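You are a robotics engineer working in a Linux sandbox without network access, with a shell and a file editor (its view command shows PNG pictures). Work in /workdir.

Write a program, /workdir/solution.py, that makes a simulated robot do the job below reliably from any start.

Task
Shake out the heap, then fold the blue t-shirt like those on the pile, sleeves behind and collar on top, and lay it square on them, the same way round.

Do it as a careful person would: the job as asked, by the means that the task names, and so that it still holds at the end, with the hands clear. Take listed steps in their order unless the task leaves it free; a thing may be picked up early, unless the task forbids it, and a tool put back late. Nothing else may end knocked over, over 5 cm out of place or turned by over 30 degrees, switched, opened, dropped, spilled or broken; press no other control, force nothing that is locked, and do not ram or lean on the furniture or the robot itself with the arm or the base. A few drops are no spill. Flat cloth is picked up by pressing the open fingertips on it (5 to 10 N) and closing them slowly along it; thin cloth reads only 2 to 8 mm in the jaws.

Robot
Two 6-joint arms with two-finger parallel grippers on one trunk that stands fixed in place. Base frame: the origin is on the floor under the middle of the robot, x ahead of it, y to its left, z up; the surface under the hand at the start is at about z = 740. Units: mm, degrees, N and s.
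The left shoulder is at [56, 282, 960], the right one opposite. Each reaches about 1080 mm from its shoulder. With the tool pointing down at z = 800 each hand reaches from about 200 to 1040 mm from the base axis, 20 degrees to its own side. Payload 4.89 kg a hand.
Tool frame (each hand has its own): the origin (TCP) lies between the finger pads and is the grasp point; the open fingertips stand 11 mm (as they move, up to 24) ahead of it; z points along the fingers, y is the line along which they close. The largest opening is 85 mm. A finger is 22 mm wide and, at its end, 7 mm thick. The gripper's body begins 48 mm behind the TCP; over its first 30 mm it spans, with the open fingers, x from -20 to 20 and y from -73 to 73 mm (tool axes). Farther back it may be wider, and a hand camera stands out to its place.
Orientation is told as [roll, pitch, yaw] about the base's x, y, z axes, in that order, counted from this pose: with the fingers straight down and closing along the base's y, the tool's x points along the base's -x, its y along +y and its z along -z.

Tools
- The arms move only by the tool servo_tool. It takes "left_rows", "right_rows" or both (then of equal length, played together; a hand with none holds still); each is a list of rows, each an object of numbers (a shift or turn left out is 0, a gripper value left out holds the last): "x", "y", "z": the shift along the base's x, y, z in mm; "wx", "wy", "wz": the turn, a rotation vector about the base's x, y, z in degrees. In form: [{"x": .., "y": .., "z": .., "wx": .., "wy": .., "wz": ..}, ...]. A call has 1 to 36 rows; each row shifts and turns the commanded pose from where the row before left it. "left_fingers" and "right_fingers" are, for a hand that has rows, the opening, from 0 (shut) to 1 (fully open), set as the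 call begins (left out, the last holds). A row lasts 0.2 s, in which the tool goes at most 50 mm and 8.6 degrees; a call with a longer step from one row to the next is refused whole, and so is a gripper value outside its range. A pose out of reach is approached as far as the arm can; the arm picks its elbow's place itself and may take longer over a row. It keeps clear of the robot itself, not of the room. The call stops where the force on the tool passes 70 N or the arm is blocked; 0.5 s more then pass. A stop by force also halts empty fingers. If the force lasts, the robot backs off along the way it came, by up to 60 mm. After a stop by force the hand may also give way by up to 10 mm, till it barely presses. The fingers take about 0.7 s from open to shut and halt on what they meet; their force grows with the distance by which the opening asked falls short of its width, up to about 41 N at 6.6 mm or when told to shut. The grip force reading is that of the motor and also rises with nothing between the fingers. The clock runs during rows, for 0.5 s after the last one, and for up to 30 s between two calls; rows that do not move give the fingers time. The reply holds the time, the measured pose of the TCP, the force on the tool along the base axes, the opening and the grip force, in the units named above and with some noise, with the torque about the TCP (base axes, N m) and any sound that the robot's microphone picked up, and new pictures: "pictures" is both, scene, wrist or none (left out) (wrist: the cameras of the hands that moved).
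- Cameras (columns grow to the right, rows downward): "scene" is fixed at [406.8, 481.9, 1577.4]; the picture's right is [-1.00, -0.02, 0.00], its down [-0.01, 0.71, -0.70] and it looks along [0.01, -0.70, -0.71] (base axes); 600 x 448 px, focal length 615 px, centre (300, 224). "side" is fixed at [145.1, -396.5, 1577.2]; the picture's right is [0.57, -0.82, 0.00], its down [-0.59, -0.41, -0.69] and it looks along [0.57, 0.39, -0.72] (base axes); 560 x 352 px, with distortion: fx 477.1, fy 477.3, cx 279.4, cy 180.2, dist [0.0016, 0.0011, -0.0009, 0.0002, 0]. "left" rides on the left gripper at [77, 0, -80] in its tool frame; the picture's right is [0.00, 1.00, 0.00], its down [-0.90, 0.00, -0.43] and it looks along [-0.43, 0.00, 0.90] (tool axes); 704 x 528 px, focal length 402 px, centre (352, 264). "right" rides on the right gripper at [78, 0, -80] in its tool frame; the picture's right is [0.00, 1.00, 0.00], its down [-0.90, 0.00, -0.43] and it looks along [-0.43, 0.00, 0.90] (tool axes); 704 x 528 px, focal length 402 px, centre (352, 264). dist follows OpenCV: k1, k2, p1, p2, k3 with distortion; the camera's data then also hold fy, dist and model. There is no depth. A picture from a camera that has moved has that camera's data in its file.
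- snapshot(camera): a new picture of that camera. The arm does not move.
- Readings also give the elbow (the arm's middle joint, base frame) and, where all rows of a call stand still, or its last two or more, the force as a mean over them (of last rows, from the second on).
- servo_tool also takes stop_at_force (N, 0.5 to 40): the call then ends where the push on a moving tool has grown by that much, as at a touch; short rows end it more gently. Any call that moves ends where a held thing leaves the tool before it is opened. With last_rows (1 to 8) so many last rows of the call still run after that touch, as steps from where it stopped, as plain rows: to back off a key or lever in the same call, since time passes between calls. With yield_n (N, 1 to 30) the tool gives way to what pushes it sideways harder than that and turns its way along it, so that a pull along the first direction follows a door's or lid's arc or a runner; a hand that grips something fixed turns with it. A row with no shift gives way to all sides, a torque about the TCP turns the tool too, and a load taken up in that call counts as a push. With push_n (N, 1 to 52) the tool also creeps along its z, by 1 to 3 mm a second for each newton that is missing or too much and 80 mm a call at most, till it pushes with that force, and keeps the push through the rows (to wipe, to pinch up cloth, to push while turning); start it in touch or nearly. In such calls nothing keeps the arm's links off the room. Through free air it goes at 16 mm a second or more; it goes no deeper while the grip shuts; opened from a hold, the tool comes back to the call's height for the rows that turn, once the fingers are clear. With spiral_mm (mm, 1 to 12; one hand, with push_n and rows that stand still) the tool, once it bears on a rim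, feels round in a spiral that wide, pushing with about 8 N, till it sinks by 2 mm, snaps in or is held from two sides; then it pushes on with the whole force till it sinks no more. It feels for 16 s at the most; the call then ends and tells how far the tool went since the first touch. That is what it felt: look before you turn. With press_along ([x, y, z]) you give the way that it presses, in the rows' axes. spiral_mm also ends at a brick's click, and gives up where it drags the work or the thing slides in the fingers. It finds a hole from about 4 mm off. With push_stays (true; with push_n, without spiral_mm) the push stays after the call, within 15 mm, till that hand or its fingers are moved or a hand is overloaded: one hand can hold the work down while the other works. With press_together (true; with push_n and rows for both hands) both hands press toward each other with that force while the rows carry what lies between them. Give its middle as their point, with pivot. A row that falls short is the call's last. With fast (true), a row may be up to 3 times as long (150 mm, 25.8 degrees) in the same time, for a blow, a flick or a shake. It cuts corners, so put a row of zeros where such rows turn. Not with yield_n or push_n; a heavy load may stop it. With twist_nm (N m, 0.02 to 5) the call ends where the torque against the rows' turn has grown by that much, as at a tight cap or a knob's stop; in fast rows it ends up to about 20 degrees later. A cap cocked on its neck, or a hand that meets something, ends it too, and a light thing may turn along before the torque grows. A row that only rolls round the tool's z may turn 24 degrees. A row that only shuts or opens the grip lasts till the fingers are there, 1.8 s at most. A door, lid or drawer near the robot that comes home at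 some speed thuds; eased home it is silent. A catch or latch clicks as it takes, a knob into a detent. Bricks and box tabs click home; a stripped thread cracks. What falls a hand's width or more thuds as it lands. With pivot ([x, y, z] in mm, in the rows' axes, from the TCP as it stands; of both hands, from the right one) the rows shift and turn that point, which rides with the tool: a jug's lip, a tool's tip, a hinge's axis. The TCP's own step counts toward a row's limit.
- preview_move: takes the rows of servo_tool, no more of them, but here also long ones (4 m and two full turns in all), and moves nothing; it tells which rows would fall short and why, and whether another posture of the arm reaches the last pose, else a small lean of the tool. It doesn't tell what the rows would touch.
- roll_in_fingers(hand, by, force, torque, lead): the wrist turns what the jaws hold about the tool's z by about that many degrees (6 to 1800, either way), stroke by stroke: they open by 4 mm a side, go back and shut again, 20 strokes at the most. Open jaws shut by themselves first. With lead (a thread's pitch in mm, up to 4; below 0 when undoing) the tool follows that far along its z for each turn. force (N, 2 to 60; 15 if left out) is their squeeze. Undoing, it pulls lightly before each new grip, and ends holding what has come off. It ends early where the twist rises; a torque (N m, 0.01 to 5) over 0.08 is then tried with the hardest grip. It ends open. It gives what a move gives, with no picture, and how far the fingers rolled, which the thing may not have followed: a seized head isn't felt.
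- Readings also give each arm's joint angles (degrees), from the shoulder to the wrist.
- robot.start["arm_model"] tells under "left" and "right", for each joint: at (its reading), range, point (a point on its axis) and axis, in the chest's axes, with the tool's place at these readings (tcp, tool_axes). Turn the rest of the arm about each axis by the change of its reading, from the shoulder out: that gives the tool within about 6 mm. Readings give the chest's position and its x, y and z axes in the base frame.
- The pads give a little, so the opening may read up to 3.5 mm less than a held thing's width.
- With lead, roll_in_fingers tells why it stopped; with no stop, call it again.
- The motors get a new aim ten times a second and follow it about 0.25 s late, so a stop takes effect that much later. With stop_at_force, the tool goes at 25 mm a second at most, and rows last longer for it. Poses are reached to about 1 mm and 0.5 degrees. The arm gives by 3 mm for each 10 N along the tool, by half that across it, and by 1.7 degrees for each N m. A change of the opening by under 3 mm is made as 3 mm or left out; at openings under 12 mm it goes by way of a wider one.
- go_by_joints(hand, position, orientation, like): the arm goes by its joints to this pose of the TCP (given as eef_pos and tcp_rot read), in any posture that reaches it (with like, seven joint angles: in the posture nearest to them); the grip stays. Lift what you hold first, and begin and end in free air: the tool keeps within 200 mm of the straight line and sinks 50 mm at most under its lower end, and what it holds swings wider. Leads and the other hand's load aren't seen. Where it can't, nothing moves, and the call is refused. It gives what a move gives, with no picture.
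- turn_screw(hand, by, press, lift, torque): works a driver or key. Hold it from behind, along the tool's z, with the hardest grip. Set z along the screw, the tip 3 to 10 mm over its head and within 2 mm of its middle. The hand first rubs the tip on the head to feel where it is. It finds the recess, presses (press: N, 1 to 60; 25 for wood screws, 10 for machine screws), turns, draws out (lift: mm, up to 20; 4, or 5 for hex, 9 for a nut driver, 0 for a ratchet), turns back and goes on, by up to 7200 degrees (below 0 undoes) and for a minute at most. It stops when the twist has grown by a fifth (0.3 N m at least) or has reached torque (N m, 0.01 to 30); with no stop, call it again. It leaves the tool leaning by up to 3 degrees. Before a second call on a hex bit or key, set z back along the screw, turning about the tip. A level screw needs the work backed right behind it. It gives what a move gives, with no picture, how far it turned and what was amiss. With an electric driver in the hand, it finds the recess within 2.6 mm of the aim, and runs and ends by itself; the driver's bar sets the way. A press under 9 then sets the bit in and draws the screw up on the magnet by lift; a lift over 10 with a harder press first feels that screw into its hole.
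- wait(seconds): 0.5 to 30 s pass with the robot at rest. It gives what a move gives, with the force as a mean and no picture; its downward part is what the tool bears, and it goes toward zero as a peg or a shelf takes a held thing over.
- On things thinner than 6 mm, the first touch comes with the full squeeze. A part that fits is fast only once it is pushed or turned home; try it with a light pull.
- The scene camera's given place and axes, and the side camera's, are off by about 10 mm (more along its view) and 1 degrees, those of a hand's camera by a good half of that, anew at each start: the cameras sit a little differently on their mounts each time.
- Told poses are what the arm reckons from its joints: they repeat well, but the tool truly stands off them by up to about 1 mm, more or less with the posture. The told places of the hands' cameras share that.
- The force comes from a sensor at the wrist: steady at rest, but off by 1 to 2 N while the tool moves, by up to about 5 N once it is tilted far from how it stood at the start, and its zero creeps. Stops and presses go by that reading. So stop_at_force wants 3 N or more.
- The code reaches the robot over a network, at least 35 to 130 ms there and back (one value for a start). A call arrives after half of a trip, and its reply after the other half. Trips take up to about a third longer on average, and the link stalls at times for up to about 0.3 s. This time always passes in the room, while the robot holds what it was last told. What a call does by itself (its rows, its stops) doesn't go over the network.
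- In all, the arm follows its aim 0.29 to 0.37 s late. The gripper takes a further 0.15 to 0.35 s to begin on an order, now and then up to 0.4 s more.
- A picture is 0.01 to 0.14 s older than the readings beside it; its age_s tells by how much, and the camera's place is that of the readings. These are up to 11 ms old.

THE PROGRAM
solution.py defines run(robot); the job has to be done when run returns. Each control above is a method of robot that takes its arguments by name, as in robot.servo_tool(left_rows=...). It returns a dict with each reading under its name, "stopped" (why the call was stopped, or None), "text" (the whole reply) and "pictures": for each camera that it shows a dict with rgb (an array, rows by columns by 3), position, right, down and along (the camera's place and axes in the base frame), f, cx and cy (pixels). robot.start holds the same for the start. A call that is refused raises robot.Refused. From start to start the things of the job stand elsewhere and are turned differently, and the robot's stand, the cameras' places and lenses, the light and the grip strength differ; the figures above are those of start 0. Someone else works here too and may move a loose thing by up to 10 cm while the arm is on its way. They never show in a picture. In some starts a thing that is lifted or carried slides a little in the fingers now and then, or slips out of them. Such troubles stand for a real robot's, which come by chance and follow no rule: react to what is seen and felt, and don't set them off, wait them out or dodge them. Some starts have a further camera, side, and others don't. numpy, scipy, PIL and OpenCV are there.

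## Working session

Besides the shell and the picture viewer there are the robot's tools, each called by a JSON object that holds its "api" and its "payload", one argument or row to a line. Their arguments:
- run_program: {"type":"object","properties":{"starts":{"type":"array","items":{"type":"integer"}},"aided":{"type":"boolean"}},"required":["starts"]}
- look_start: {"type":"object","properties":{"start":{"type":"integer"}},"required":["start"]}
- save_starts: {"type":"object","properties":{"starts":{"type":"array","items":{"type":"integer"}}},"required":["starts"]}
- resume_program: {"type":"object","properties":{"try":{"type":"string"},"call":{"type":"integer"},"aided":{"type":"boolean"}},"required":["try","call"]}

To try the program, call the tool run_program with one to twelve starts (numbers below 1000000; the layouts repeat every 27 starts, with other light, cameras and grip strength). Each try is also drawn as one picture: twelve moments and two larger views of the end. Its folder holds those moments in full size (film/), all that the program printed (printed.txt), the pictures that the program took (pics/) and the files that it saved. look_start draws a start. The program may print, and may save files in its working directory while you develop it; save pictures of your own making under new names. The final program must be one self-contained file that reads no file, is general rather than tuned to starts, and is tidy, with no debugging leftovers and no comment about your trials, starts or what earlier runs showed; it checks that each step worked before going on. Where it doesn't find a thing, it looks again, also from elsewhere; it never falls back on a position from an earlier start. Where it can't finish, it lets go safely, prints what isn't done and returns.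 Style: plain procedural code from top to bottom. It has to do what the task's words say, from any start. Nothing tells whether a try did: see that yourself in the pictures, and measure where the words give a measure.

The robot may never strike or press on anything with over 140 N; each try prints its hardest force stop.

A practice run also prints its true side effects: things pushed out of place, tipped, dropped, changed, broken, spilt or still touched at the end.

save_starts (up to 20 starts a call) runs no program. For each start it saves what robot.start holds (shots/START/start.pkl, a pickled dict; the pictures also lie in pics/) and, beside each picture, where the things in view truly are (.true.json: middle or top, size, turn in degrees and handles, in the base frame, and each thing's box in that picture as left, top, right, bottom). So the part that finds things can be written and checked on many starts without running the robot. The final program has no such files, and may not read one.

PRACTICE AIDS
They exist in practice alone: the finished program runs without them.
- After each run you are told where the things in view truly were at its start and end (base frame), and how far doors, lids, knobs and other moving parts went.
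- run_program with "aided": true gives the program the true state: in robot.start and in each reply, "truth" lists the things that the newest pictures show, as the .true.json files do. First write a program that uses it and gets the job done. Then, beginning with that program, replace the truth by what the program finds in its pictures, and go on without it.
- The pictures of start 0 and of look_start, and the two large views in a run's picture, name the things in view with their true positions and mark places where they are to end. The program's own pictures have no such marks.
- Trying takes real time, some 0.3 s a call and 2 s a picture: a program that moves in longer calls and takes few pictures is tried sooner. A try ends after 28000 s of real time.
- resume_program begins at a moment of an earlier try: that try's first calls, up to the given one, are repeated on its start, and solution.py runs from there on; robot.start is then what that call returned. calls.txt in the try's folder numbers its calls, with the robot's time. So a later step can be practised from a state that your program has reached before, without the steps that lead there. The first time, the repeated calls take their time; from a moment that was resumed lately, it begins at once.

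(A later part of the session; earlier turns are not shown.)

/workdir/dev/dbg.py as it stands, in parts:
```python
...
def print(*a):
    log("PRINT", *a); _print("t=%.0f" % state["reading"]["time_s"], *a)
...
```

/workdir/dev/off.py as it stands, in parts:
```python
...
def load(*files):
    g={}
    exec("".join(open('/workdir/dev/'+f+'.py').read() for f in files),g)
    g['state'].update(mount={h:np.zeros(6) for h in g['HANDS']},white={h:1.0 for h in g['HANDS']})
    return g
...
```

View /workdir/dev/m.png

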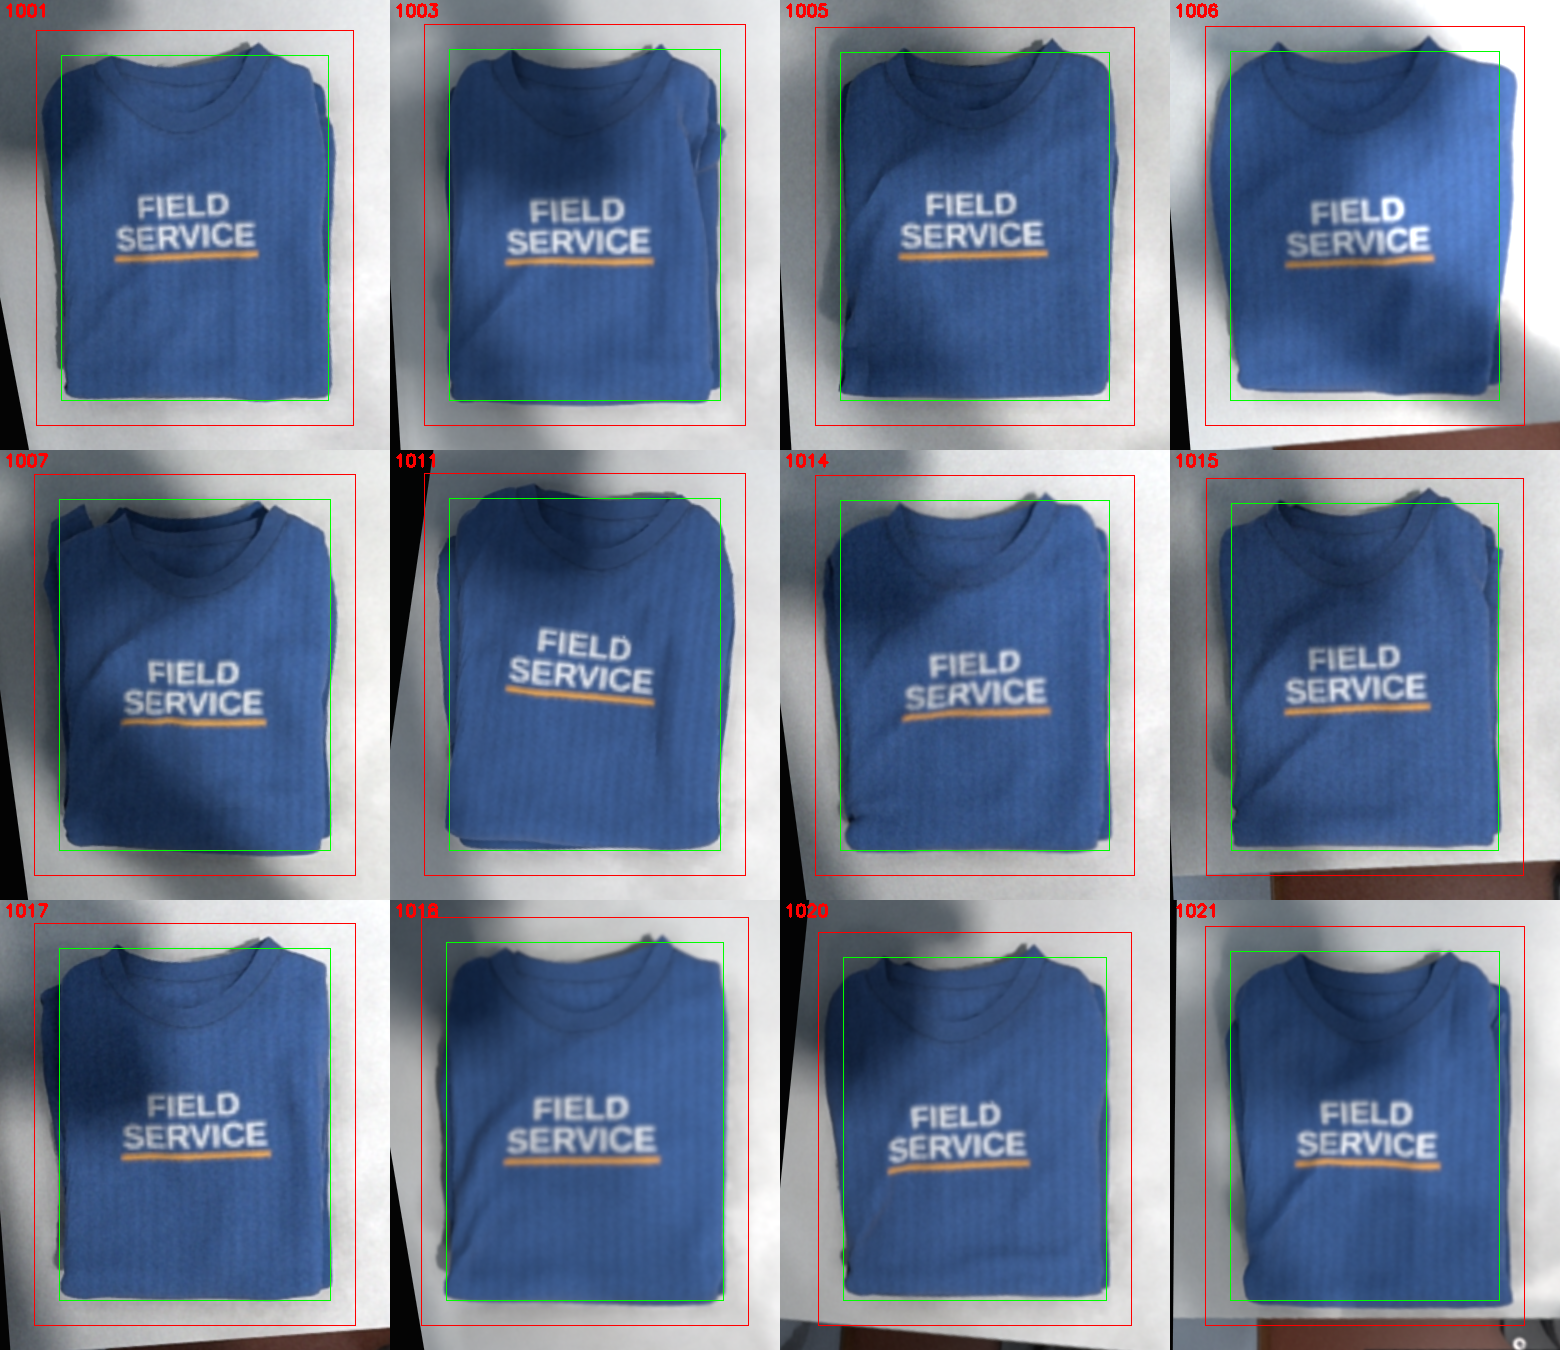

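```bash
cd /workdir/dev; for f in motion see shape steps; do cp $f.py old/${f}_049.py; done; grep -A2 "hang_package\|lay_package" ../runs/048_start117/log.txt | grep -v "^--" | cut -c1-135 | grep -v "snap\|INSPECT" | head -52; for s in 117 109 122 128; do python3 - <<E
import json,glob
print($s,[(f.split('/')[-1],json.load(open(f))['position']) for f in glob.glob('/workdir/runs/048_start$s/pics/000_s*.json') if 'true' not in f])
E
done
```

```text
#122 stack/lay_package/find_package/find_shirt/look t=254.4 real=2688 
     left [497.1, -46.6, 1245.4] [-0.2, 11.9, -90.0] F [-0.3, 0.7, 0.7] w 85.1 0.1 [38.3, 29.5, 0.0, 35.5, 57.5, 99.2, -51.1]
     right [557.6, -377.1, 1246.3] [0.3, 12.0, -89.9] F [-0.1, 0.5, 0.4] w 84.8 0.1 [-16.5, 0.0, 0.0, 74.7, 71.6, 78.5, 73.1]
BOX fold_and_stack/stack/lay_package/find_package foot [564.6, -132.7] mid [560.0, -302.7] axis -91.5 w 262 l 340
OVERHANG fold_and_stack/stack/lay_package/find_package/check_folded 7.9 left 5 right 3 near 8 far 0
PINCH fold_and_stack/stack/lay_package/hang_package {'left': ([474.0, -146.0], -2, 6), 'right': ([654.0, -151.0], -2, 6)}
#125 fold_and_stack/stack/lay_package/hang_package/pinch/pinch t=258.8 real=2695 
     left [473.4, -128.3, 899.3] [-8.0, -3.5, -1.7] F [-0.5, 0.3, -0.1] w 56.3 0.0 [40.3, 28.9, 0.0, 92.9, 129.6, 85.9, 38.6]
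     right [655.8, -134.8, 899.1] [-5.3, 3.5, -1.4] F [-0.2, -0.4, 0.9] w 56.0 0.0 [15.4, 31.2, 0.0, 85.3, 111.7, 94.0, 16.8]
#128 fold_and_stack/stack/lay_package/hang_package/pinch/pinch t=260.4 real=2701 
     left [473.7, -143.4, 800.2] [-9.3, -1.9, -1.4] F [-0.7, 0.6, -0.4] w 56.3 0.0 [40.6, 38.3, 0.0, 94.6, 140.4, 84.0, 39.4]
     right [655.7, -149.6, 799.6] [-3.1, 4.2, -1.7] F [0.3, 0.8, 0.9] w 56.0 0.0 [13.3, 37.5, 0.0, 91.7, 124.4, 91.9, 14.9]
#129 fold_and_stack/stack/lay_package/hang_package/pinch/pinch/touch_down t=262.8 real=2729 STOP stopped in row 3 (left hand): the forc
     left [473.4, -143.3, 765.4] [-9.3, -1.9, -1.4] F [-0.7, 0.2, 0.8] w 56.3 0.5 [40.5, 41.6, 0.0, 95.3, 144.3, 84.0, 39.4]
     right [655.6, -149.6, 799.7] [-3.1, 4.1, -1.6] F [0.3, 0.9, 1.2] w 56.0 0.0 [13.3, 37.5, 0.0, 91.7, 124.5, 91.9, 14.9]
#130 fold_and_stack/stack/lay_package/hang_package/pinch/pinch/touch_down t=265.1 real=2772 STOP stopped in row 3 (right hand): the for
     left [473.4, -143.3, 765.6] [-9.4, -1.9, -1.4] F [-1.0, 0.5, 0.5] w 56.3 0.6 [40.5, 41.6, 0.0, 95.3, 144.4, 84.0, 39.4]
     right [656.5, -149.4, 769.4] [-3.3, 4.1, -1.7] F [0.4, 0.6, 2.3] w 56.0 0.0 [13.4, 40.3, 0.0, 92.3, 127.8, 92.1, 15.0]
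#131 fold_and_stack/stack/lay_package/hang_package/pinch/pinch/set_fingers t=268.6 real=2858 
     left [474.5, -144.8, 771.2] [-10.0, -2.3, -1.4] F [0.4, -0.9, 12.5] w 8.3 37.6 [40.5, 41.2, 0.0, 95.4, 144.7, 83.7, 39.3]
     right [656.6, -150.2, 773.1] [-3.3, 3.9, -1.6] F [0.0, -2.3, 13.8] w 9.6 40.3 [13.4, 40.0, 0.0, 92.3, 127.6, 92.2, 15.0]
#132 fold_and_stack/stack/lay_package/hang_package/pinch/pinch/shift t=270.2 real=2891 
     left [474.1, -143.4, 772.9] [-9.7, -2.1, -1.5] F [0.4, -0.7, 4.0] w 7.7 34.1 [40.4, 40.9, 0.0, 95.4, 144.0, 83.8, 39.2]
     right [655.7, -149.9, 774.9] [-3.2, 4.1, -1.6] F [0.1, -1.3, 5.2] w 9.0 38.1 [13.3, 39.7, 0.0, 92.3, 127.2, 92.0, 14.9]
#133 fold_and_stack/stack/lay_package/hang_package t=275.1 real=2994 
     left [464.3, -347.7, 1165.5] [-15.1, -9.1, -0.1] F [-0.5, 0.6, -1.8] w 7.0 32.6 [52.8, 47.9, 0.0, 24.1, 89.4, 87.9, 51.8]
     right [648.2, -358.9, 1168.8] [0.3, 0.1, -1.4] F [-0.3, 0.3, -0.1] w 9.0 37.2 [-7.3, 11.6, 0.0, 73.3, 84.8, 89.7, -5.8]
#134 fold_and_stack/stack/lay_package t=281.2 real=3104 
     left [753.5, 180.2, 1169.6] [44.8, -3.6, -85.1] F [0.0, 0.7, -2.4] w 6.7 31.5 [11.5, 15.0, 0.0, 89.7, 148.9, 99.0, -75.7]
     right [768.4, -0.8, 1168.4] [44.3, 4.5, -85.2] F [-1.4, 2.7, -0.6] w 8.3 35.4 [24.3, 27.3, 0.0, 72.3, 143.2, 100.3, 107.2]
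#135 fold_and_stack/stack/lay_package t=286.1 real=3195 
     left [442.4, 154.1, 816.1] [40.6, -3.5, -85.2] F [0.5, 0.5, -0.8] w 6.7 31.6 [27.5, 29.5, 0.0, 145.6, 212.2, 108.0, -62.5]
     right [458.2, -28.0, 816.5] [40.5, 3.8, -85.4] F [1.7, 2.4, 1.9] w 8.3 36.7 [38.8, 32.8, 0.0, 131.1, 200.6, 108.8, 119.4]
#136 fold_and_stack/stack/lay_package/let_go/set_fingers t=287.6 real=3216 
     left [442.4, 154.2, 816.0] [40.2, -3.9, -85.2] F [-0.4, 0.8, -1.0] w 22.1 0.1 [27.2, 29.3, 0.0, 145.6, 211.9, 107.4, -62.4]
     right [458.0, -28.0, 815.8] [40.0, 4.2, -85.4] F [-0.1, 1.8, 0.5] w 21.8 0.2 [38.6, 32.6, 0.0, 131.2, 200.2, 108.3, 119.5]
#137 fold_and_stack/stack/lay_package/let_go/shift t=290.0 real=3234 
     left [394.0, 149.5, 861.5] [37.2, -0.8, -85.2] F [-0.2, 1.2, -1.7] w 22.1 0.1 [32.7, 13.4, 0.0, 147.9, 192.8, 111.1, -58.2]
     right [408.0, -32.7, 860.6] [40.1, 6.2, -85.4] F [-0.4, 2.4, 0.2] w 21.8 0.0 [42.0, 22.6, 0.0, 136.8, 195.8, 109.0, 123.3]
#138 fold_and_stack/stack/lay_package/let_go/shift t=291.1 real=3235 
     left [393.4, 149.1, 951.7] [37.2, -0.8, -85.2] F [-0.2, 1.0, -1.2] w 22.1 0.1 [32.8, -5.2, 0.0, 143.1, 169.3, 111.1, -58.1]
     right [408.0, -32.8, 951.0] [40.0, 6.2, -85.3] F [-0.7, 1.6, 0.4] w 21.8 0.0 [41.9, 7.5, 0.0, 133.7, 177.6, 108.9, 123.2]
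#139 fold_and_stack/stack/lay_package/park t=294.9 real=3239 
     left [420.7, 376.7, 1280.3] [0.0, -0.2, -45.0] F [-1.0, 0.2, -0.6] w 84.8 0.1 [-15.0, -16.9, 0.0, 83.5, 66.8, 89.8, -60.0]
     right [419.5, -498.9, 1279.7] [0.2, -0.2, -45.0] F [0.6, -0.1, 0.8] w 84.8 0.0 [-33.8, -16.4, 0.0, 83.3, 67.3, 89.8, 11.2]
117 [('000_scene.json', [111.9, -615.9, 1310.2]), ('000_side.json', [751.8, 425.9, 1309.7])]
109 [('000_scene.json', [76.3, -661.5, 1373.9]), ('000_side.json', [613.8, 409.1, 1386.6])]
122 [('000_scene.json', [246.3, -305.4, 1542.7]), ('000_side.json', [241.3, 482.9, 1543.4])]
128 [('000_scene.json', [1005.5, 338.8, 1445.6]), ('000_side.json', [812.6, -532.4, 1445.3])]
```

```bash
cd /workdir; cmp solution.py dev/old/final_049.py && echo same; wc -l solution.py; ls; ls dev; ls -d */049* 2>/dev/null | head -20
```

```text
same
1074 solution.py
dev
pics
runs
shots
solution.py
start0
_r.py
alltops.py
arm.py
b1.py
b2.py
b3.py
base.py
big.py
col.py
dbg.py
dry.py
ed.py
fake.py
fin.py
fin2.py
fm.py
gp.py
lay.py
lb.py
lg.py
m.png
m2.png
m3.png
meas.py
mk.sh
mont.py
motion.py
off.py
old
om.py
ortho.py
ov_left0.png
ov_left1.png
ov_right0.png
ov_right1.png
ov_scene0.png
ov_scene1.png
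ov_side0.png
ov_side1.png
overview.py
p1.py
pr.py
prof.py
res.py
see.py
shape.py
skew.py
sl.py
sm.py
sp.py
st2.py
steps.py
stk.py
strips.py
t1.py
t2.py
t3.py
t4.py
t5.py
t6.py
t7.py
tb.py
tb2.py
th.py
tops.py
x1.py
runs/049_start1001
runs/049_start1003
runs/049_start1005
runs/049_start1006
runs/049_start1007
runs/049_start1011
runs/049_start1014
runs/049_start1015
runs/049_start1017
runs/049_start1018
runs/049_start1020
runs/049_start1021
```

```bash
cd /workdir; sed -n 1,420p solution.py
```

```text
"""Shake out a t-shirt, fold it like those on the pile and lay it square on them.

The shirt is hung from a sleeve, shaken and caught at its lowest corner, laid out, and taken up along
the line of its first fold. Laid face down, it gets its other side and its hem folded in. The package
is then hung from its folded edge and laid face up on the pile. Where both hands cannot reach the
pile, the pile is drawn nearer first and pushed back to its place afterwards.
"""
import cv2
import numpy as np
from scipy import ndimage
from scipy.optimize import least_squares
from scipy.spatial.transform import Rotation

HANDS = ("left", "right")
SHOULDER = {"left": np.array([60.0, 420.0]), "right": np.array([60.0, -420.0])}
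X, Y = np.eye(2)
UP = np.array([0.0, 0.0, 1.0])
DOWN = np.diag([-1.0, 1.0, -1.0])
MIRROR = np.diag([1.0, -1.0, 1.0])
CAMERA_AT = np.array([77.0, 0.0, -80.0])
FINGERTIP = 24.0
LINK_RADII = np.array([57, 57, 57, 57, 78, 78, 57])
STILL = {"x": 0.0}
TOUCH = "changed by as much"
TABLE = 740.0
PILE_TOP = TABLE + 39
PUSH_HEIGHT = TABLE + 14.5
CELL = 2.0
ATTEMPTS = 10
GRID = np.arange(0, 1400, CELL), np.arange(-900, 1400, CELL)

state = {}


class Trouble(Exception):
    """A step did not come out as planned."""


class Missed(Trouble):
    """A grasp failed and left the cloth as it was, so the step can be tried again."""


# ---------------------------------------------------------------- geometry

def length(v):
    return np.linalg.norm(v, axis=-1)


def unit(v):
    return v / length(v)[..., None]


def heading(v):
    return np.degrees(np.arctan2(v[1], v[0]))


def toward(degrees):
    return np.array([np.cos(np.radians(degrees)), np.sin(np.radians(degrees))])


def angle_between(start, end):
    return (heading(end) - heading(start) + 180) % 360 - 180


def left_of(v):
    return np.array([-v[1], v[0]])


def at(spot, z):
    return np.array([spot[0], spot[1], z], float)


def turn(axis, degrees):
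    return Rotation.from_rotvec(np.asarray(axis, float) * degrees, degrees=True).as_matrix()


def tool(yaw, lean=0.0, way=X):
    """Fingers down with this yaw, then leaned so that they point along a level direction."""
    return turn(at(-left_of(way), 0), lean) @ turn(UP, yaw) @ DOWN


def position(hand):
    return np.array(state["reading"][hand + "_eef_pos"], float)


def attitude(hand):
    return Rotation.from_euler("xyz", state["reading"][hand + "_tcp_rot"], degrees=True).as_matrix() @ DOWN


def opening(hand):
    return state["reading"][hand + "_gripper_width"]


# ---------------------------------------------------------------- arms

def posture(hand, p, R):
    """For a tool pose: the distance from shoulder to wrist, the arm's links as line segments, and the wrist's roll."""
    flip = MIRROR if hand == "right" else np.eye(3)
    p, R = flip @ p, flip @ R @ flip
    along, shoulder = R[:, 2], at(SHOULDER["left"], 960)
    wrist = p - 242 * along
    w = wrist - shoulder
    out = np.sqrt(max(w[0] ** 2 + w[1] ** 2 - 134 ** 2, 1.0))
    swing = np.arctan2(w[1], w[0]) + np.arctan2(134, out)
    ahead, side = np.array([[np.cos(swing), np.sin(swing), 0], [-np.sin(swing), np.cos(swing), 0]])
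    link = unit((along @ ahead) * UP - along[2] * ahead)
    out, up = out - 100 * (link @ ahead), w[2] - 100 * link[2]
    span = np.hypot(out, up)
    bend = np.arccos(np.clip((span ** 2 - 425 ** 2 - 392 ** 2) / (2 * 425 * 392), -1, 1))
    lift = np.arctan2(out, up) - np.arctan2(392 * np.sin(bend), 425 + 392 * np.cos(bend))
    knuckle = wrist - 100 * link
    forearm = knuckle + 127 * side
    elbow = shoulder + 425 * (np.sin(lift) * ahead + np.cos(lift) * UP) - 7 * side
    lens = p + R @ CAMERA_AT
    links = np.array([[p - 60 * along, wrist - 15 * along], [wrist, knuckle - 15 * link],
                      [knuckle, forearm + 15 * side], [forearm, elbow], [elbow, elbow - 130 * side],
                      [elbow - 130 * side, shoulder - 138 * side], [lens, lens]])
    return span, links @ flip, np.degrees(np.arccos(np.clip(-link @ R[:, 0], -1, 1)))


def gaps(one, other):
    """The room between each link of one arm and each link of the other."""
    share = np.linspace(0, 1, 12)[:, None, None]
    points = (one[:, 0] * (1 - share) + one[:, 1] * share)[:, :, None] - other[:, 0]
    way = other[:, 1] - other[:, 0]
    foot = np.clip((points * way).sum(-1) / ((way * way).sum(-1) + 1e-9), 0, 1)
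    return (length(points - foot[..., None] * way).min(0) - LINK_RADII - LINK_RADII[:, None]).ravel()


def overreach(span, links, roll):
    """By how many mm an arm is too stretched, too folded, too near the table and the walls, or too twisted."""
    ends = links.reshape(-1, 3)
    return np.maximum([span - 798, 228 - span, TABLE + 45 - ends[:, 2].min(),
                       *(ends[:, :2].max(0) + 75 - state["far corner"]), 2 * (roll - 162)], 0)


def strain(poses):
    """By how many mm {hand: pose} breaks the limits of reach and room; a hand left out stands still."""
    arms = {h: posture(h, *(poses[h] if h in poses else (position(h), attitude(h)))) for h in HANDS}
    return np.concatenate([overreach(*arms[h]) for h in poses] +
                          [np.maximum(-gaps(arms["left"][1], arms["right"][1]), 0)])


def ease(poses, guess=None):
    """Lean the tools about their fingertips, as little as will bring them within reach and clear of each other."""
    def leaned(leans):
        turned = {h: turn(at(lean, 0), 1) @ poses[h][1] for h, lean in zip(poses, leans.reshape(-1, 2))}
        return {h: (p + FINGERTIP * (R - turned[h])[:, 2], turned[h]) for h, (p, R) in poses.items()}

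    leans = np.zeros(2 * len(poses))
    if strain(poses).any():
        leans = least_squares(lambda v: np.concatenate([0.25 * v, strain(leaned(v))]),
                              leans if guess is None else guess, x_scale=10.0, ftol=1e-3, max_nfev=20).x
    return leaned(leans), leans


def difference(a, b):
    return b[0] - a[0], Rotation.from_matrix(b[1] @ a[1].T).as_rotvec(degrees=True)


def pieces(a, b, step, angle):
    """In how many steps of this size the hands get from poses a to poses b."""
    return max(1, *(int(np.ceil(max(length(np.array(difference(a[h], b[h]))) / [step, angle]))) for h in b))


def servo(**arguments):
    try:
        state["reading"] = state["robot"].servo_tool(**arguments)
    except state["robot"].Refused as refusal:
        raise Trouble(f"a move was refused: {refusal}")
    return state["reading"]["stopped"]


def move(stops, step=45.0, fingers=None, rest=0, **options):
    """Go through a list of {hand: (position, attitude)}. Tells whether a touch ended the move."""
    wanted = last = {h: (position(h), attitude(h)) for h in stops[0]}
    rows, leans = {h: [] for h in last}, None
    for goal in stops:
        goal = {h: (np.minimum(p, at(state["far corner"] - 55, np.inf)), R) for h, (p, R) in goal.items()}
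        way = {h: difference(wanted[h], goal[h]) for h in goal}
        for share in np.linspace(0, 1, pieces(wanted, goal, 130, 30) + 1)[1:]:
            poses, leans = ease({h: (p + share * way[h][0], turn(way[h][1], share) @ R)
                                 for h, (p, R) in wanted.items()}, leans)
            count = pieces(last, poses, step, 8)
            for h in poses:
                row = np.concatenate(difference(last[h], poses[h])) / count
                rows[h] += [dict(zip(("x", "y", "z", "wx", "wy", "wz"), row.tolist()))] * count
            last = poses
        wanted = goal
    for h in rows:
        rows[h] += [STILL] * rest
        if fingers is not None:
            options[h + "_fingers"] = fingers / 85
    for first in range(0, max(map(len, rows.values())), 36):
        part = {h: rows[h][first:first + 36] for h in rows}
        ends = {h: position(h) + [sum(row.get(k, 0) for row in part[h]) for k in "xyz"] for h in rows}
        stopped = servo(**{h + "_rows": part[h] for h in rows}, **options)
        if stopped and TOUCH in stopped:
            return True
        if stopped and "left the tool" in stopped and min(map(opening, rows)) > 15:
            return move(stops[-1:], step)
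        if stopped or max(length(position(h) - ends[h]) for h in rows) > 45:
            raise Trouble(stopped or "a hand fell short of its goal")
    return False


def shift(hands, offset, **options):
    return move([{h: (position(h) + offset, attitude(h)) for h in hands}], **options)


def set_fingers(hands, width, **options):
    servo(**{h + "_rows": [STILL] * 2 for h in hands}, **{h + "_fingers": width / 85 for h in hands}, **options)


def touch_down(hand):
    rows = [{"z": (TABLE - position(hand)[2]) / 3}] * 3
    if TOUCH not in (servo(**{hand + "_rows": rows}, stop_at_force=4) or ""):
        raise Trouble("the fingers found no surface")


def shake(hands, depth, times):
    rows = [{"z": -depth}, STILL, {"z": depth}, STILL] * times
    stopped = servo(**{h + "_rows": rows for h in hands}, fast=True)
    if stopped:
        raise Trouble(stopped)


def let_go(hands, away, width=22):
    """Open a little, slip out of the cloth, and rise clear of it."""
    set_fingers(hands, width)
    shift(hands, at(away, 45), step=25)
    shift(hands, 90 * UP)


def park(hands):
    """Take empty hands up and out of the way."""
    y = {"left": np.clip(state["far corner"][1] - 320, 300, 640), "right": -500}
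    move([{h: (np.array([420, y[h], 1280.0]), tool(-45)) for h in hands}], fingers=85)


# ---------------------------------------------------------------- pictures

def take(hand, arms=HANDS):
    """A picture of a hand's camera, with the parts of it that the fingers and these arms do not cover."""
    picture = state["robot"].snapshot(camera=hand)["pictures"][hand]
    view = {"hand": hand, "rgb": cv2.GaussianBlur(picture["rgb"].astype(np.float32), (0, 0), 0.7),
            "eye": np.array(picture["position"]), "axes": np.stack([picture[k] for k in ("right", "down", "along")], 1),
            "f": picture["f"], "centre": np.array([picture["cx"], picture["cy"]]) - 0.5}
    free = np.zeros(view["rgb"].shape[:2], np.uint8)
    free[3:305, 3:-3] = 1
    free[305:-3, 250:440] = opening(hand) > 80
    for arm in arms:
        links = posture(arm, position(arm), attitude(arm))[1]
        for k in range(3, 6) if arm == hand else range(7):
            pixels, depths = project(view, np.linspace(*links[k], 12))
            for pixel, depth in zip(pixels[depths > 120], depths[depths > 120]):
                cv2.circle(free, tuple(map(int, pixel)), int(view["f"] * (55 if k in (0, 6) else 85) / depth), 0, -1)
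    view["free"] = free
    return view


def camera(view):
    """Where the camera stood and how, with its mount's error taken out."""
    error = state["mount"][view["hand"]]
    return view["eye"] + view["axes"] @ error[:3], view["axes"] @ turn(error[3:], 1)


def project(view, points):
    eye, axes = camera(view)
    local = (points - eye) @ axes
    return view["centre"] + view["f"] * local[..., :2] / np.maximum(local[..., 2:], 1), local[..., 2]


def sample(view, points):
    """The colours that a view shows at a grid of points, and which of the points it shows."""
    pixels = project(view, points)[0].astype(np.float32)
    colours = cv2.remap(view["rgb"], pixels, None, cv2.INTER_LINEAR) + 3
    return colours / state["white"][view["hand"]], cv2.remap(view["free"], pixels, None, cv2.INTER_NEAREST) > 0


def blueness(colours):
    return (colours[..., 2] - colours[..., 0]) / (colours[..., 2] + colours[..., 0])


def white_of(views):
    """The table's colour in one camera: the commonest pale tint in front of the robot."""
    ahead = np.dstack([*np.mgrid[250:950:7, -250:550:8], np.full((100, 100), TABLE)])
    pixels = np.concatenate([colours[seen] for colours, seen in (sample(view, ahead) for view in views)])
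    tints = blueness(pixels)
    weights, bins = np.histogram(tints, 100, (-0.25, 0.25), weights=pixels[:, 0] ** 4)
    alike = pixels[abs(tints - bins[ndimage.uniform_filter1d(weights, 3).argmax()]) < 0.012]
    return np.median(alike[alike[:, 1] >= np.median(alike[:, 1])], 0)


def spots_of(cells):
    return np.array([GRID[0][0], GRID[1][0]]) + CELL * np.asarray(cells, float)


def cells_of(spots):
    return np.rint((spots - spots_of([0, 0])) / CELL).astype(np.int32)


def top_view(views, z):
    """The plane at height z, each cell from the view that looks down on it most steeply, and the cells seen."""
    points = np.dstack([*np.meshgrid(*GRID, indexing="ij"), np.full((len(GRID[0]), len(GRID[1])), z)])
    colours, best = np.ones(points.shape, np.float32), np.full(points.shape[:2], 1.6)
    for view in views:
        shown, seen = sample(view, points)
        slant = np.hypot(GRID[0][:, None] - view["eye"][0], GRID[1] - view["eye"][1]) / (view["eye"][2] - z)
        better = seen & (slant < best)
        colours[better], best[better] = shown[better], slant[better]
    return colours, best < 1.6


def grown(mask, radius):
    """A mask widened by this radius, or narrowed where it is below zero."""
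    disc = cv2.getStructuringElement(cv2.MORPH_ELLIPSE, (2 * int(abs(radius) / CELL) + 1,) * 2)
    return (cv2.dilate if radius > 0 else cv2.erode)(mask.astype(np.uint8), disc) > 0


def patches(mask, least=0.0):
    """The connected parts of a mask that cover at least this many square mm, largest first."""
    _, labels, stats, _ = cv2.connectedComponentsWithStats(mask.astype(np.uint8), connectivity=4)
    areas = stats[1:, cv2.CC_STAT_AREA] * CELL ** 2
    return [labels == k + 1 for k in np.argsort(-areas)[:4] if areas[k] >= least]


def filled(outline):
    mask = np.zeros((len(GRID[0]), len(GRID[1])), np.uint8)
    return cv2.fillPoly(mask, [cells_of(outline)[:, ::-1].copy()], 1) > 0


def outline_of(mask):
    """The border of a patch, counter-clockwise, as points 2 mm apart."""
    contour = cv2.findContours(mask.astype(np.uint8), cv2.RETR_EXTERNAL, cv2.CHAIN_APPROX_NONE)[0][0]
    points = ndimage.gaussian_filter1d(spots_of(contour[:, 0, ::-1]), 1.2, axis=0, mode="wrap")
    if cv2.contourArea(points.astype(np.float32), oriented=True) < 0:
        points = points[::-1]
    points = np.vstack([points, points[:1]])
    run = np.concatenate([[0], np.cumsum(length(np.diff(points, axis=0)))])
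    return np.stack([np.interp(np.arange(0, run[-1], 2.0), run, points[:, k]) for k in range(2)], 1)


def vantage(hand, spot, height, yaw):
    """A pose from which the hand's camera looks down on a spot, as steeply as the arm can."""
    home = SHOULDER[hand] * [1, 0.7] + 360 * X
    upright = tool(yaw)
    sight = upright @ unit(np.array([-0.21, 0.0, 1.0]))
    for share in np.linspace(0, 1, 41):
        eye = at(spot + share * (home - spot), TABLE + height)
        R = Rotation.align_vectors([at(spot, TABLE) - eye], [sight])[0].as_matrix() @ upright
        if not overreach(*posture(hand, eye - R @ CAMERA_AT, R)).any():
            break
    return eye - R @ CAMERA_AT, R


def look(spots, height=600, yaw=-90):
    """Pictures from above of {hand: spot}."""
    move([{h: vantage(h, spot, height, yaw) for h, spot in spots.items()}], fingers=85, rest=1)
    return [take(h) for h in spots]


# ---------------------------------------------------------------- the table

def rough_table(views):
    """The table top's front, right, back and left edge, to a centimetre or two."""
    colours, seen = top_view(views, TABLE)
    light = colours[..., 1]
    pale = seen & (abs(blueness(cv2.blur(colours, (3, 3)))) < 0.04) & (light > 0.3)
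    pale &= light > 0.8 * ndimage.grey_closing(light, 9)
    top = patches(grown(grown(pale, -10), 10), 2e5)
    if not top or top[0][-1].any() or top[0][:, -1].any():
        raise Trouble("the table cannot be made out")
    return np.array([axis[top[0].sum(1 - k) * CELL > 60][[0, -1]] for k, axis in enumerate(GRID)]).T.ravel()


def edge_pixels(view, edges, side):
    """Where a view from over the table shows one of its edges: a step in tint at the walls, else in brightness."""
    axis, outward = side % 2, 1 if side > 1 else -1
    steps, stations = np.arange(-32, 32, 0.5), np.arange(edges[1 - axis] + 40, edges[3 - axis] - 40, 3.0)
    points = np.full((len(stations), len(steps), 3), TABLE)
    points[..., axis], points[..., 1 - axis] = edges[side] + outward * steps, stations[:, None]
    colours, seen = sample(view, points)
    colours = cv2.GaussianBlur(colours, (0, 0), 2)
    change = np.gradient(blueness(colours) / 0.004 if side > 1 else -colours[..., 1] / 0.012, axis=1)
    index, found = np.arange(len(stations)), change[:, 16:-16].argmax(1) + 16
    bare = np.maximum.accumulate(abs(blueness(colours)), axis=1)[index, found - 14] < 0.08
    good = seen.all(1) & bare & (change[index, found] > 1) & ((view["eye"][axis] - edges[side]) * outward < 0)
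    return project(view, points[index, found][good][::4])[0]


def fit_table(views, edges):
    """Fit the table's edges, and the errors of both cameras' mounts, to the edges in all views."""
    marks = [(view, side, edge_pixels(view, edges, side)) for view in views for side in range(4)]

    def misfit(guess):
        state["mount"] = {"left": guess[:6], "right": guess[6:12]}
        misses = [guess[:12] / np.tile([5, 5, 12, 0.6, 0.6, 0.6], 2), (guess[12:16] - edges) / 30, guess[16:]]
        for view, side, pixels in marks:
            if len(pixels) > 4:
                eye, axes = camera(view)
                ways = np.insert((pixels - view["centre"]) / view["f"], 2, 1, axis=1) @ axes.T
                depths = (TABLE - eye[2]) / ways[:, 2]
                spots = (eye + ways * depths[:, None]) @ turn(UP, guess[16])
                misses.append((spots[:, side % 2] - guess[12 + side]) * view["f"] / depths)
        return np.concatenate(misses)

    start = np.concatenate([state["mount"]["left"], state["mount"]["right"], edges, [0]])
    best = least_squares(misfit, start, loss="soft_l1", x_scale="jac", max_nfev=25).x
    misfit(best)
    return best[12:16]


def survey_table(x):
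    """Find the table, looking from this far ahead, and use its edges to calibrate the hands' cameras."""
    state["far corner"] = np.full(2, 1e4)
    state.update(mount={h: np.zeros(6) for h in HANDS}, white={h: 1.0 for h in HANDS})
    views = []
    for lean in (0, 22):
        move([{"left": (np.array([x, 330, 1400.0]), tool(0, lean, Y)),
```

```bash
cd /workdir; sed -n 420,760p solution.py
```

```text
        move([{"left": (np.array([x, 330, 1400.0]), tool(0, lean, Y)),
               "right": (np.array([x, -170, 1400.0]), tool(0, lean / 2, Y))}], fingers=85, rest=1)
        views += [take(h) for h in HANDS]
    state["white"] = {h: white_of([view for view in views if view["hand"] == h]) for h in HANDS}
    edges = rough_table(views)
    state["far corner"] = edges[2:]
    spots = {"left": edges[:2] + [200, 780], "right": edges[:2] + [200, 150]}
    for height, yaw in ((620, 80), (330, 110), (330, 20), (330, -110), (620, -80)):
        views += look(spots, height, yaw)
    left = fit_table(views, edges)[3]
    edges = fit_table(views, np.maximum(rough_table(views), [-np.inf] * 3 + [left]))
    state["near corner"], state["far corner"] = edges[:2], edges[2:]
    return views


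# ---------------------------------------------------------------- shapes

def cloth_in(views, heights):
    """Cloth on or beside the table that fills the space between these heights; its print; and the cells seen."""
    right, (back, left) = state["near corner"][1] - 90, state["far corner"] - 8
    room = filled(np.array([[0, right], [back, right], [back, left], [0, left]]))
    cloth = room
    for z in heights:
        colours, seen = top_view(views, z)
        blue = seen & (blueness(colours) > 0.22)
        printed = grown(grown(blue, 14), -18) & seen & ~blue
        cloth = cloth & seen & ndimage.binary_fill_holes(blue | printed)
    return grown(grown(cloth, -3), 3), printed, seen | ~room


def corners_of(outline):
    """The indices of an outline's sharp outer corners."""
    before, after = outline - np.roll(outline, 6, 0), np.roll(outline, -6, 0) - outline
    bend = angle_between(before.T, after.T)
    return np.flatnonzero((bend > 25) & (bend == ndimage.maximum_filter1d(bend, 11, mode="wrap")))


def collar_of(outline, facing=None):
    """The middle between the collar's two points, and the direction in which the collar faces; None if none shows."""
    best, found = 3.0, None
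    corners = corners_of(outline)
    for first in corners:
        for count in (corners - first) % len(outline):
            if 60 < count < 115:
                arc = np.roll(outline, -first, 0)[:count + 1]
                middle, width = (arc[0] + arc[-1]) / 2, length(arc[-1] - arc[0])
                out = -left_of(unit(arc[-1] - arc[0]))
                bow = 1 - ((arc - middle) @ left_of(out) / (width / 2)) ** 2
                depth = (middle - arc) @ out @ bow / (bow @ bow)
                roughness = np.std((middle - arc) @ out - depth * bow)
                score = np.hypot.reduce([(width - 156) / 12, (depth - 27) / 6, roughness / 2.5,
                                         0 if facing is None else length(out - facing) / 0.3])
                if score < best:
                    best, found = score, (middle, out)
    return found


def box_of(outline, axis):
    """A folded garment's rectangle: the middle of its foot, its axis from there to the collar, its width and length."""
    for _ in range(3):
        along, beside = outline @ axis, outline @ left_of(axis)
        share = (along - along.min()) / np.ptp(along)
        sides = [(share > 0.12) & (share < 0.75) & (sign * (beside - beside.mean()) > 0) for sign in (1, -1)]
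        if min(k.sum() for k in sides) < 10:
            raise Trouble("the cloth is not folded square")
        axis = unit(axis + left_of(axis) * np.mean([np.polyfit(along[k], beside[k], 1)[0] for k in sides]))
    along, beside = outline @ axis, outline @ left_of(axis)
    left, right = (np.median(beside[k]) for k in sides)
    foot = np.median(along[(share < 0.5) & (abs(beside - (left + right) / 2) < 0.38 * (left - right))])
    return {"foot": foot * axis + (left + right) / 2 * left_of(axis), "axis": axis, "width": left - right,
            "length": along.max() - foot, "outline": outline}


def middle_of(box):
    return box["foot"] + box["axis"] * box["length"] / 2


def overhang(outline, box):
    """How far an outline reaches beyond a rectangle at most."""
    local = (outline - middle_of(box)) @ np.stack([box["axis"], left_of(box["axis"])], 1)
    return (abs(local) - [box["length"] / 2, box["width"] / 2]).max()


def centre_of(mask):
    return spots_of(np.argwhere(mask).mean(0))


def nearest(outline, spot):
    return outline[length(outline - spot).argmin()]


def line_through(points):
    """The straight line that most of these points lie on: a point, the direction, and the typical miss."""
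    fit = cv2.fitLine(points.astype(np.float32), cv2.DIST_WELSCH, 6, 0.01, 0.001).ravel().astype(float)
    return fit[2:], fit[:2], np.percentile(abs((points - fit[2:]) @ left_of(fit[:2])), 70)


def edge_facing(outline, direction):
    """The points of an outline at which it faces this direction, to within 25 degrees."""
    return outline[unit((np.roll(outline, -6, 0) - np.roll(outline, 6, 0))) @ left_of(direction) > 0.9]


# ---------------------------------------------------------------- finding the shirts

def look_closely(spots, heights, pick, again=2):
    """Find a patch of cloth and its print from over {hand: spot}, and from elsewhere while it is out of sight."""
    views = []
    for _ in range(again + 1):
        views += look(spots)
        cloth, printed, seen = cloth_in(views, heights)
        patch, places = pick(cloth), np.array([*spots.values()])
        if patch is None:
            step = 220 * unit((state["near corner"] + state["far corner"]) / 2 - places.mean(0))
        else:
            hidden = patches(grown(patch, 6) & ~seen, 120)
            if not hidden:
                break
            step = centre_of(hidden[0]) - nearest(places, centre_of(hidden[0]))
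        spots = {h: spot + step for h, spot in spots.items()}
    if patch is None:
        raise Trouble("no cloth lies where it was expected")
    state["views"] = views
    return patch, printed & patch


def find_shirt(spots, again=2):
    """The outline of the loose shirt, and whether its print shows."""
    def pick(cloth):
        return next(iter(patches(cloth & ~grown(filled(state["pile"]["outline"]), 10), 2e4)), None)

    patch, printed = look_closely(spots, [TABLE + 4], pick, again)
    return outline_of(patch), printed.sum() * CELL ** 2 > 1000


def find_pile(spot, axis=None, top=PILE_TOP):
    """Measure the pile, which stands near this spot."""
    def pick(cloth):
        return min(patches(cloth, 5e4), key=lambda patch: length(centre_of(patch) - spot), default=None)

    outline = outline_of(look_closely({"left": spot}, [top - 17, top - 2], pick)[0])
    if axis is None:
        collar = collar_of(outline)
        if collar is None:
            raise Trouble("the pile shows no collar")
        axis = collar[1]
    return box_of(outline, axis)


def find_things():
    """Find the table, the pile and the heap; the pile is the larger and squarer of the two. Gives the heap's place."""
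    for x in (380, 460, 540):
        try:
            found = patches(cloth_in(survey_table(x), [PILE_TOP - 17, PILE_TOP - 2])[0], 1.5e4)
            if len(found) < 2:
                raise Trouble("the heap and the pile cannot be told apart")
            found.sort(key=lambda patch: -patch.sum() ** 2 / np.prod(cv2.minAreaRect(np.argwhere(patch))[1]))
            state["pile"] = find_pile(centre_of(found[0]))
            return centre_of(found[1])
        except Trouble as trouble:
            print("Looking again:", trouble)
    raise Trouble("the heap and the pile were not found, so the shirt is untouched")

# ---------------------------------------------------------------- handling cloth

def radius(hand, spot):
    return length(spot - SHOULDER[hand])


def x_at(hand, y, distance):
    """The x at which a hand at this y is this far from its shoulder."""
    return SHOULDER[hand][0] + np.sqrt(max(distance ** 2 - (y - SHOULDER[hand][1]) ** 2, 0))


def tips_over(spot, z, R):
    """Where the tool stands at this height when its fingertips are over a spot."""
    return at(spot - 20 * R[:2, 2], z)


def grip(hand, spot, line, usual):
    """A spot, and an attitude within reach in which both fingertips touch it and close nearly along a line."""
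    choices = [(change, lean) for change in range(-90, 91, 5) for lean in range(-46, 47, 2)]
    for change, lean in sorted(choices, key=length):
        yaw = usual + (heading(line) + change - usual) % 180 - 90
        R = tool(yaw, lean, toward(yaw))
        if not overreach(*posture(hand, tips_over(spot, TABLE + 22, R), R)).any():
            return spot, R
    raise Trouble("the cloth lies out of reach")


def check_unmoved(hand, spot):
    """Make sure that the cloth under a hovering hand lies as it did in the last look."""
    around = np.dstack([*np.mgrid[-45:45:3, -45:45:3], np.zeros((30, 30))]) + at(spot, TABLE + 8)
    colours, seen = sample(take(hand), around)
    changes = []
    for view in state["views"]:
        earlier, shown = sample(view, around)
        if (seen & shown).sum() > 400:
            changes.append(np.mean(((blueness(colours) > 0.22) != (blueness(earlier) > 0.22))[seen & shown]))
    if min(changes, default=0) > 0.25:
        raise Missed("the cloth has been moved")


def pinch(grips, width=44, push=7, top=TABLE + 8, hover=140, least=1.0):
    """Press the open fingertips on the cloth at {hand: (spot, attitude)} and close them on at least this thickness."""
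    move([{h: (tips_over(spot, top, R) - hover * R[:, 2], R) for h, (spot, R) in grips.items()}], fingers=width, rest=1)
    for hand, (spot, _) in grips.items():
        check_unmoved(hand, spot)
    move([{h: (tips_over(spot, top + 40, R), R) for h, (spot, R) in grips.items()}])
    for hand in grips:
        touch_down(hand)
    set_fingers(grips, 0, push_n=push, press_along=[0, 0, -1])
    shift(grips, 6 * UP, rest=3)
    if min(map(opening, grips)) < least:
        let_go(grips, [0, 0], width)
        raise Missed("a pinch caught too little cloth")


def pair(right, left, z, yaw=-90, lean=0, way=X):
    """Poses for both hands at one height, with the same attitude."""
    return {"left": (at(left, z), tool(yaw, lean, way)), "right": (at(right, z), tool(yaw, lean, way))}


def raise_and_stretch(right, way, span, z, yaw=-90):
    """Lift what both hands hold into a line from this place of the right hand, and pull it just taut."""
    goal = pair(right + 20 * way, right + (span - 25) * way, z, yaw)
    if max(position(h)[2] for h in HANDS) < 1000:
        move([{h: (at(0.75 * position(h) + 0.25 * goal[h][0], 1000), attitude(h)) for h in HANDS}, goal])
    else:
        move([goal])
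    for step, options in ((55, {"stop_at_force": 3}), (-4, {})):
        move([{h: (position(h) + at(way, 0) * step * sign, attitude(h)) for h, sign in zip(HANDS, (1, -1))}], **options)
    return (position("left") - position("right"))[:2]


def fold_over(grips, point, normal, rise=0.35, lean=0):
    """Carry the pinched spots in arcs to their mirror images across a line, and let go."""
    stops = []
    for t in np.linspace(0, 1, 7)[1:]:
        stops.append({})
        for hand, (spot, R) in grips.items():
            distance = 2 * (point - spot) @ normal
            share = t / 2 + (1 - np.cos(np.pi * t)) / 4
            z = TABLE + 28 + 11 * t + rise * distance * np.sin(np.pi * t)
            stops[-1][hand] = at(spot + share * distance * normal, z), tool(heading(R[:, 1]) - 90, lean * t, -normal)
    move(stops, step=33)
    let_go(grips, lean * normal, 34 - lean * 0.8)


def retried(step, *arguments):
    """Do a step, up to three times while its grasp misses."""
    for _ in range(2):
        try:
            return step(*arguments)
        except Missed as trouble:
            print("Trying again:", trouble)
    return step(*arguments)


# ---------------------------------------------------------------- shaking out

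def tip_to_lift(outline, face_up):
    """A heap's farthest lobe; of an open shirt, its left sleeve or the corner opposite. Also gives the way inward."""
    cloth = filled(outline)
    collar = collar_of(outline) if cloth.sum() * CELL ** 2 > 1.2e5 else None
    outline = outline[(outline < state["far corner"] - 60).all(1)]
    if collar:
        middle, out = collar
        side = left_of(out) * (-1 if face_up else 1)
        tip = outline[(outline @ side).argmax()]
        if (tip - middle) @ side > 280 > (middle - tip) @ out:
            return tip, -side
        return outline[(outline @ (side + out)).argmin()], unit(side + out)
    reach = length(outline - centre_of(cloth))
    lobe = (reach > reach.max() - 20) & (length(outline - outline[reach.argmax()]) < 70)
    tip = nearest(outline, outline[lobe].mean(0))
    return tip, unit(centre_of(cloth) - tip)


def holding():
    return [h for h in HANDS if 1 < opening(h) < 15]


def put_down():
    """Empty the hands. A hanging shirt is lowered so that its held end sticks out toward the right hand."""
    carrier = [h for h in holding() if h == "left" or position(h)[2] > 850][:1]
    for hand in sorted(set(HANDS) - set(carrier)):
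        set_fingers([hand], 50)
        shift([hand], max(1000 - position(hand)[2], 1) * UP)
        park([hand])
    for hand in carrier:
        end = np.maximum(state["near corner"] + [170, 110], [450, -300])
        over = end + [50, 230]
        stops = ((position(hand), max(position(hand)[2], 1100)), (over, 1400), (over, 1030), (end, 775))
        try:
            move([{hand: (at(spot, z), tool(-45))} for spot, z in stops])
        finally:
            let_go([hand], [0, 0], 50)
        park([hand])


def lift_by_tip(spots):
    """Take the shirt up by a tip with the right hand and shake it out. The left hand fetches a far tip first."""
    tip, inward = tip_to_lift(*find_shirt(spots))
    hand = "right" if radius("right", tip) < 1000 else "left"
    park([h for h in HANDS if h != hand])
    pinch({hand: grip(hand, tip + 13 * inward, inward, -45)}, width=50, top=TABLE + 20, hover=190)
    if hand == "left":
        put_down()
        raise Missed("the tip lay beyond the right hand's reach")
    over = state["near corner"] + [300, 380]
    way = unit(over - SHOULDER["right"])
    over = SHOULDER["right"] + way * min(radius("right", over), 745)
    move([{"right": (at(position("right"), 1000), attitude("right"))},
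          {"right": (at(over, 1400), tool(heading(way), 50, way))},
          {"right": (at(over, 1690), tool(heading(way), 90, way))}])
    shake(["right"], 120, 3)


def sight_lowest_corner(spot, azimuth, distance):
    """Look sideways at the hanging shirt. Gives the camera's place and the lowest corner seen from there, or None."""
    R = tool(azimuth, 66, toward(azimuth))
    move([{"left": (spot - distance * R[:, 2], R)}], fingers=85, rest=2)
    view = take("left", arms=())
    across, heights = np.arange(-170, 170, CELL), np.arange(1400, 790, -CELL)
    points = at(spot, 0) + across[:, None] * at(left_of(toward(azimuth)), 0) + heights[:, None, None] * UP
    colours, seen = sample(view, points)
    for patch in patches(grown(grown(seen & (blueness(colours) > 0.26), -2), 2), 1500):
        rows, columns = np.nonzero(patch)
        if heights[rows.min()] > spot[2] + 60:
            return camera(view)[0], points[rows.max(), int(columns[rows >= rows.max() - 3].mean())]
    return camera(view)[0], None


def catch_lowest_corner():
    """With the left hand, take the corner of the shirt that hangs lowest. A shirt that hangs short is lowered first."""
    spot = at(position("right"), 955)
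    distance = radius("left", spot[:2])
    azimuth = heading(spot[:2] - SHOULDER["left"]) - np.degrees(np.arccos(min((distance + 25000 / distance) / 780, 1)))
    while True:
        eye, corner = sight_lowest_corner(spot, azimuth - 35, 300)
        if corner is not None and corner[2] < 1050:
```

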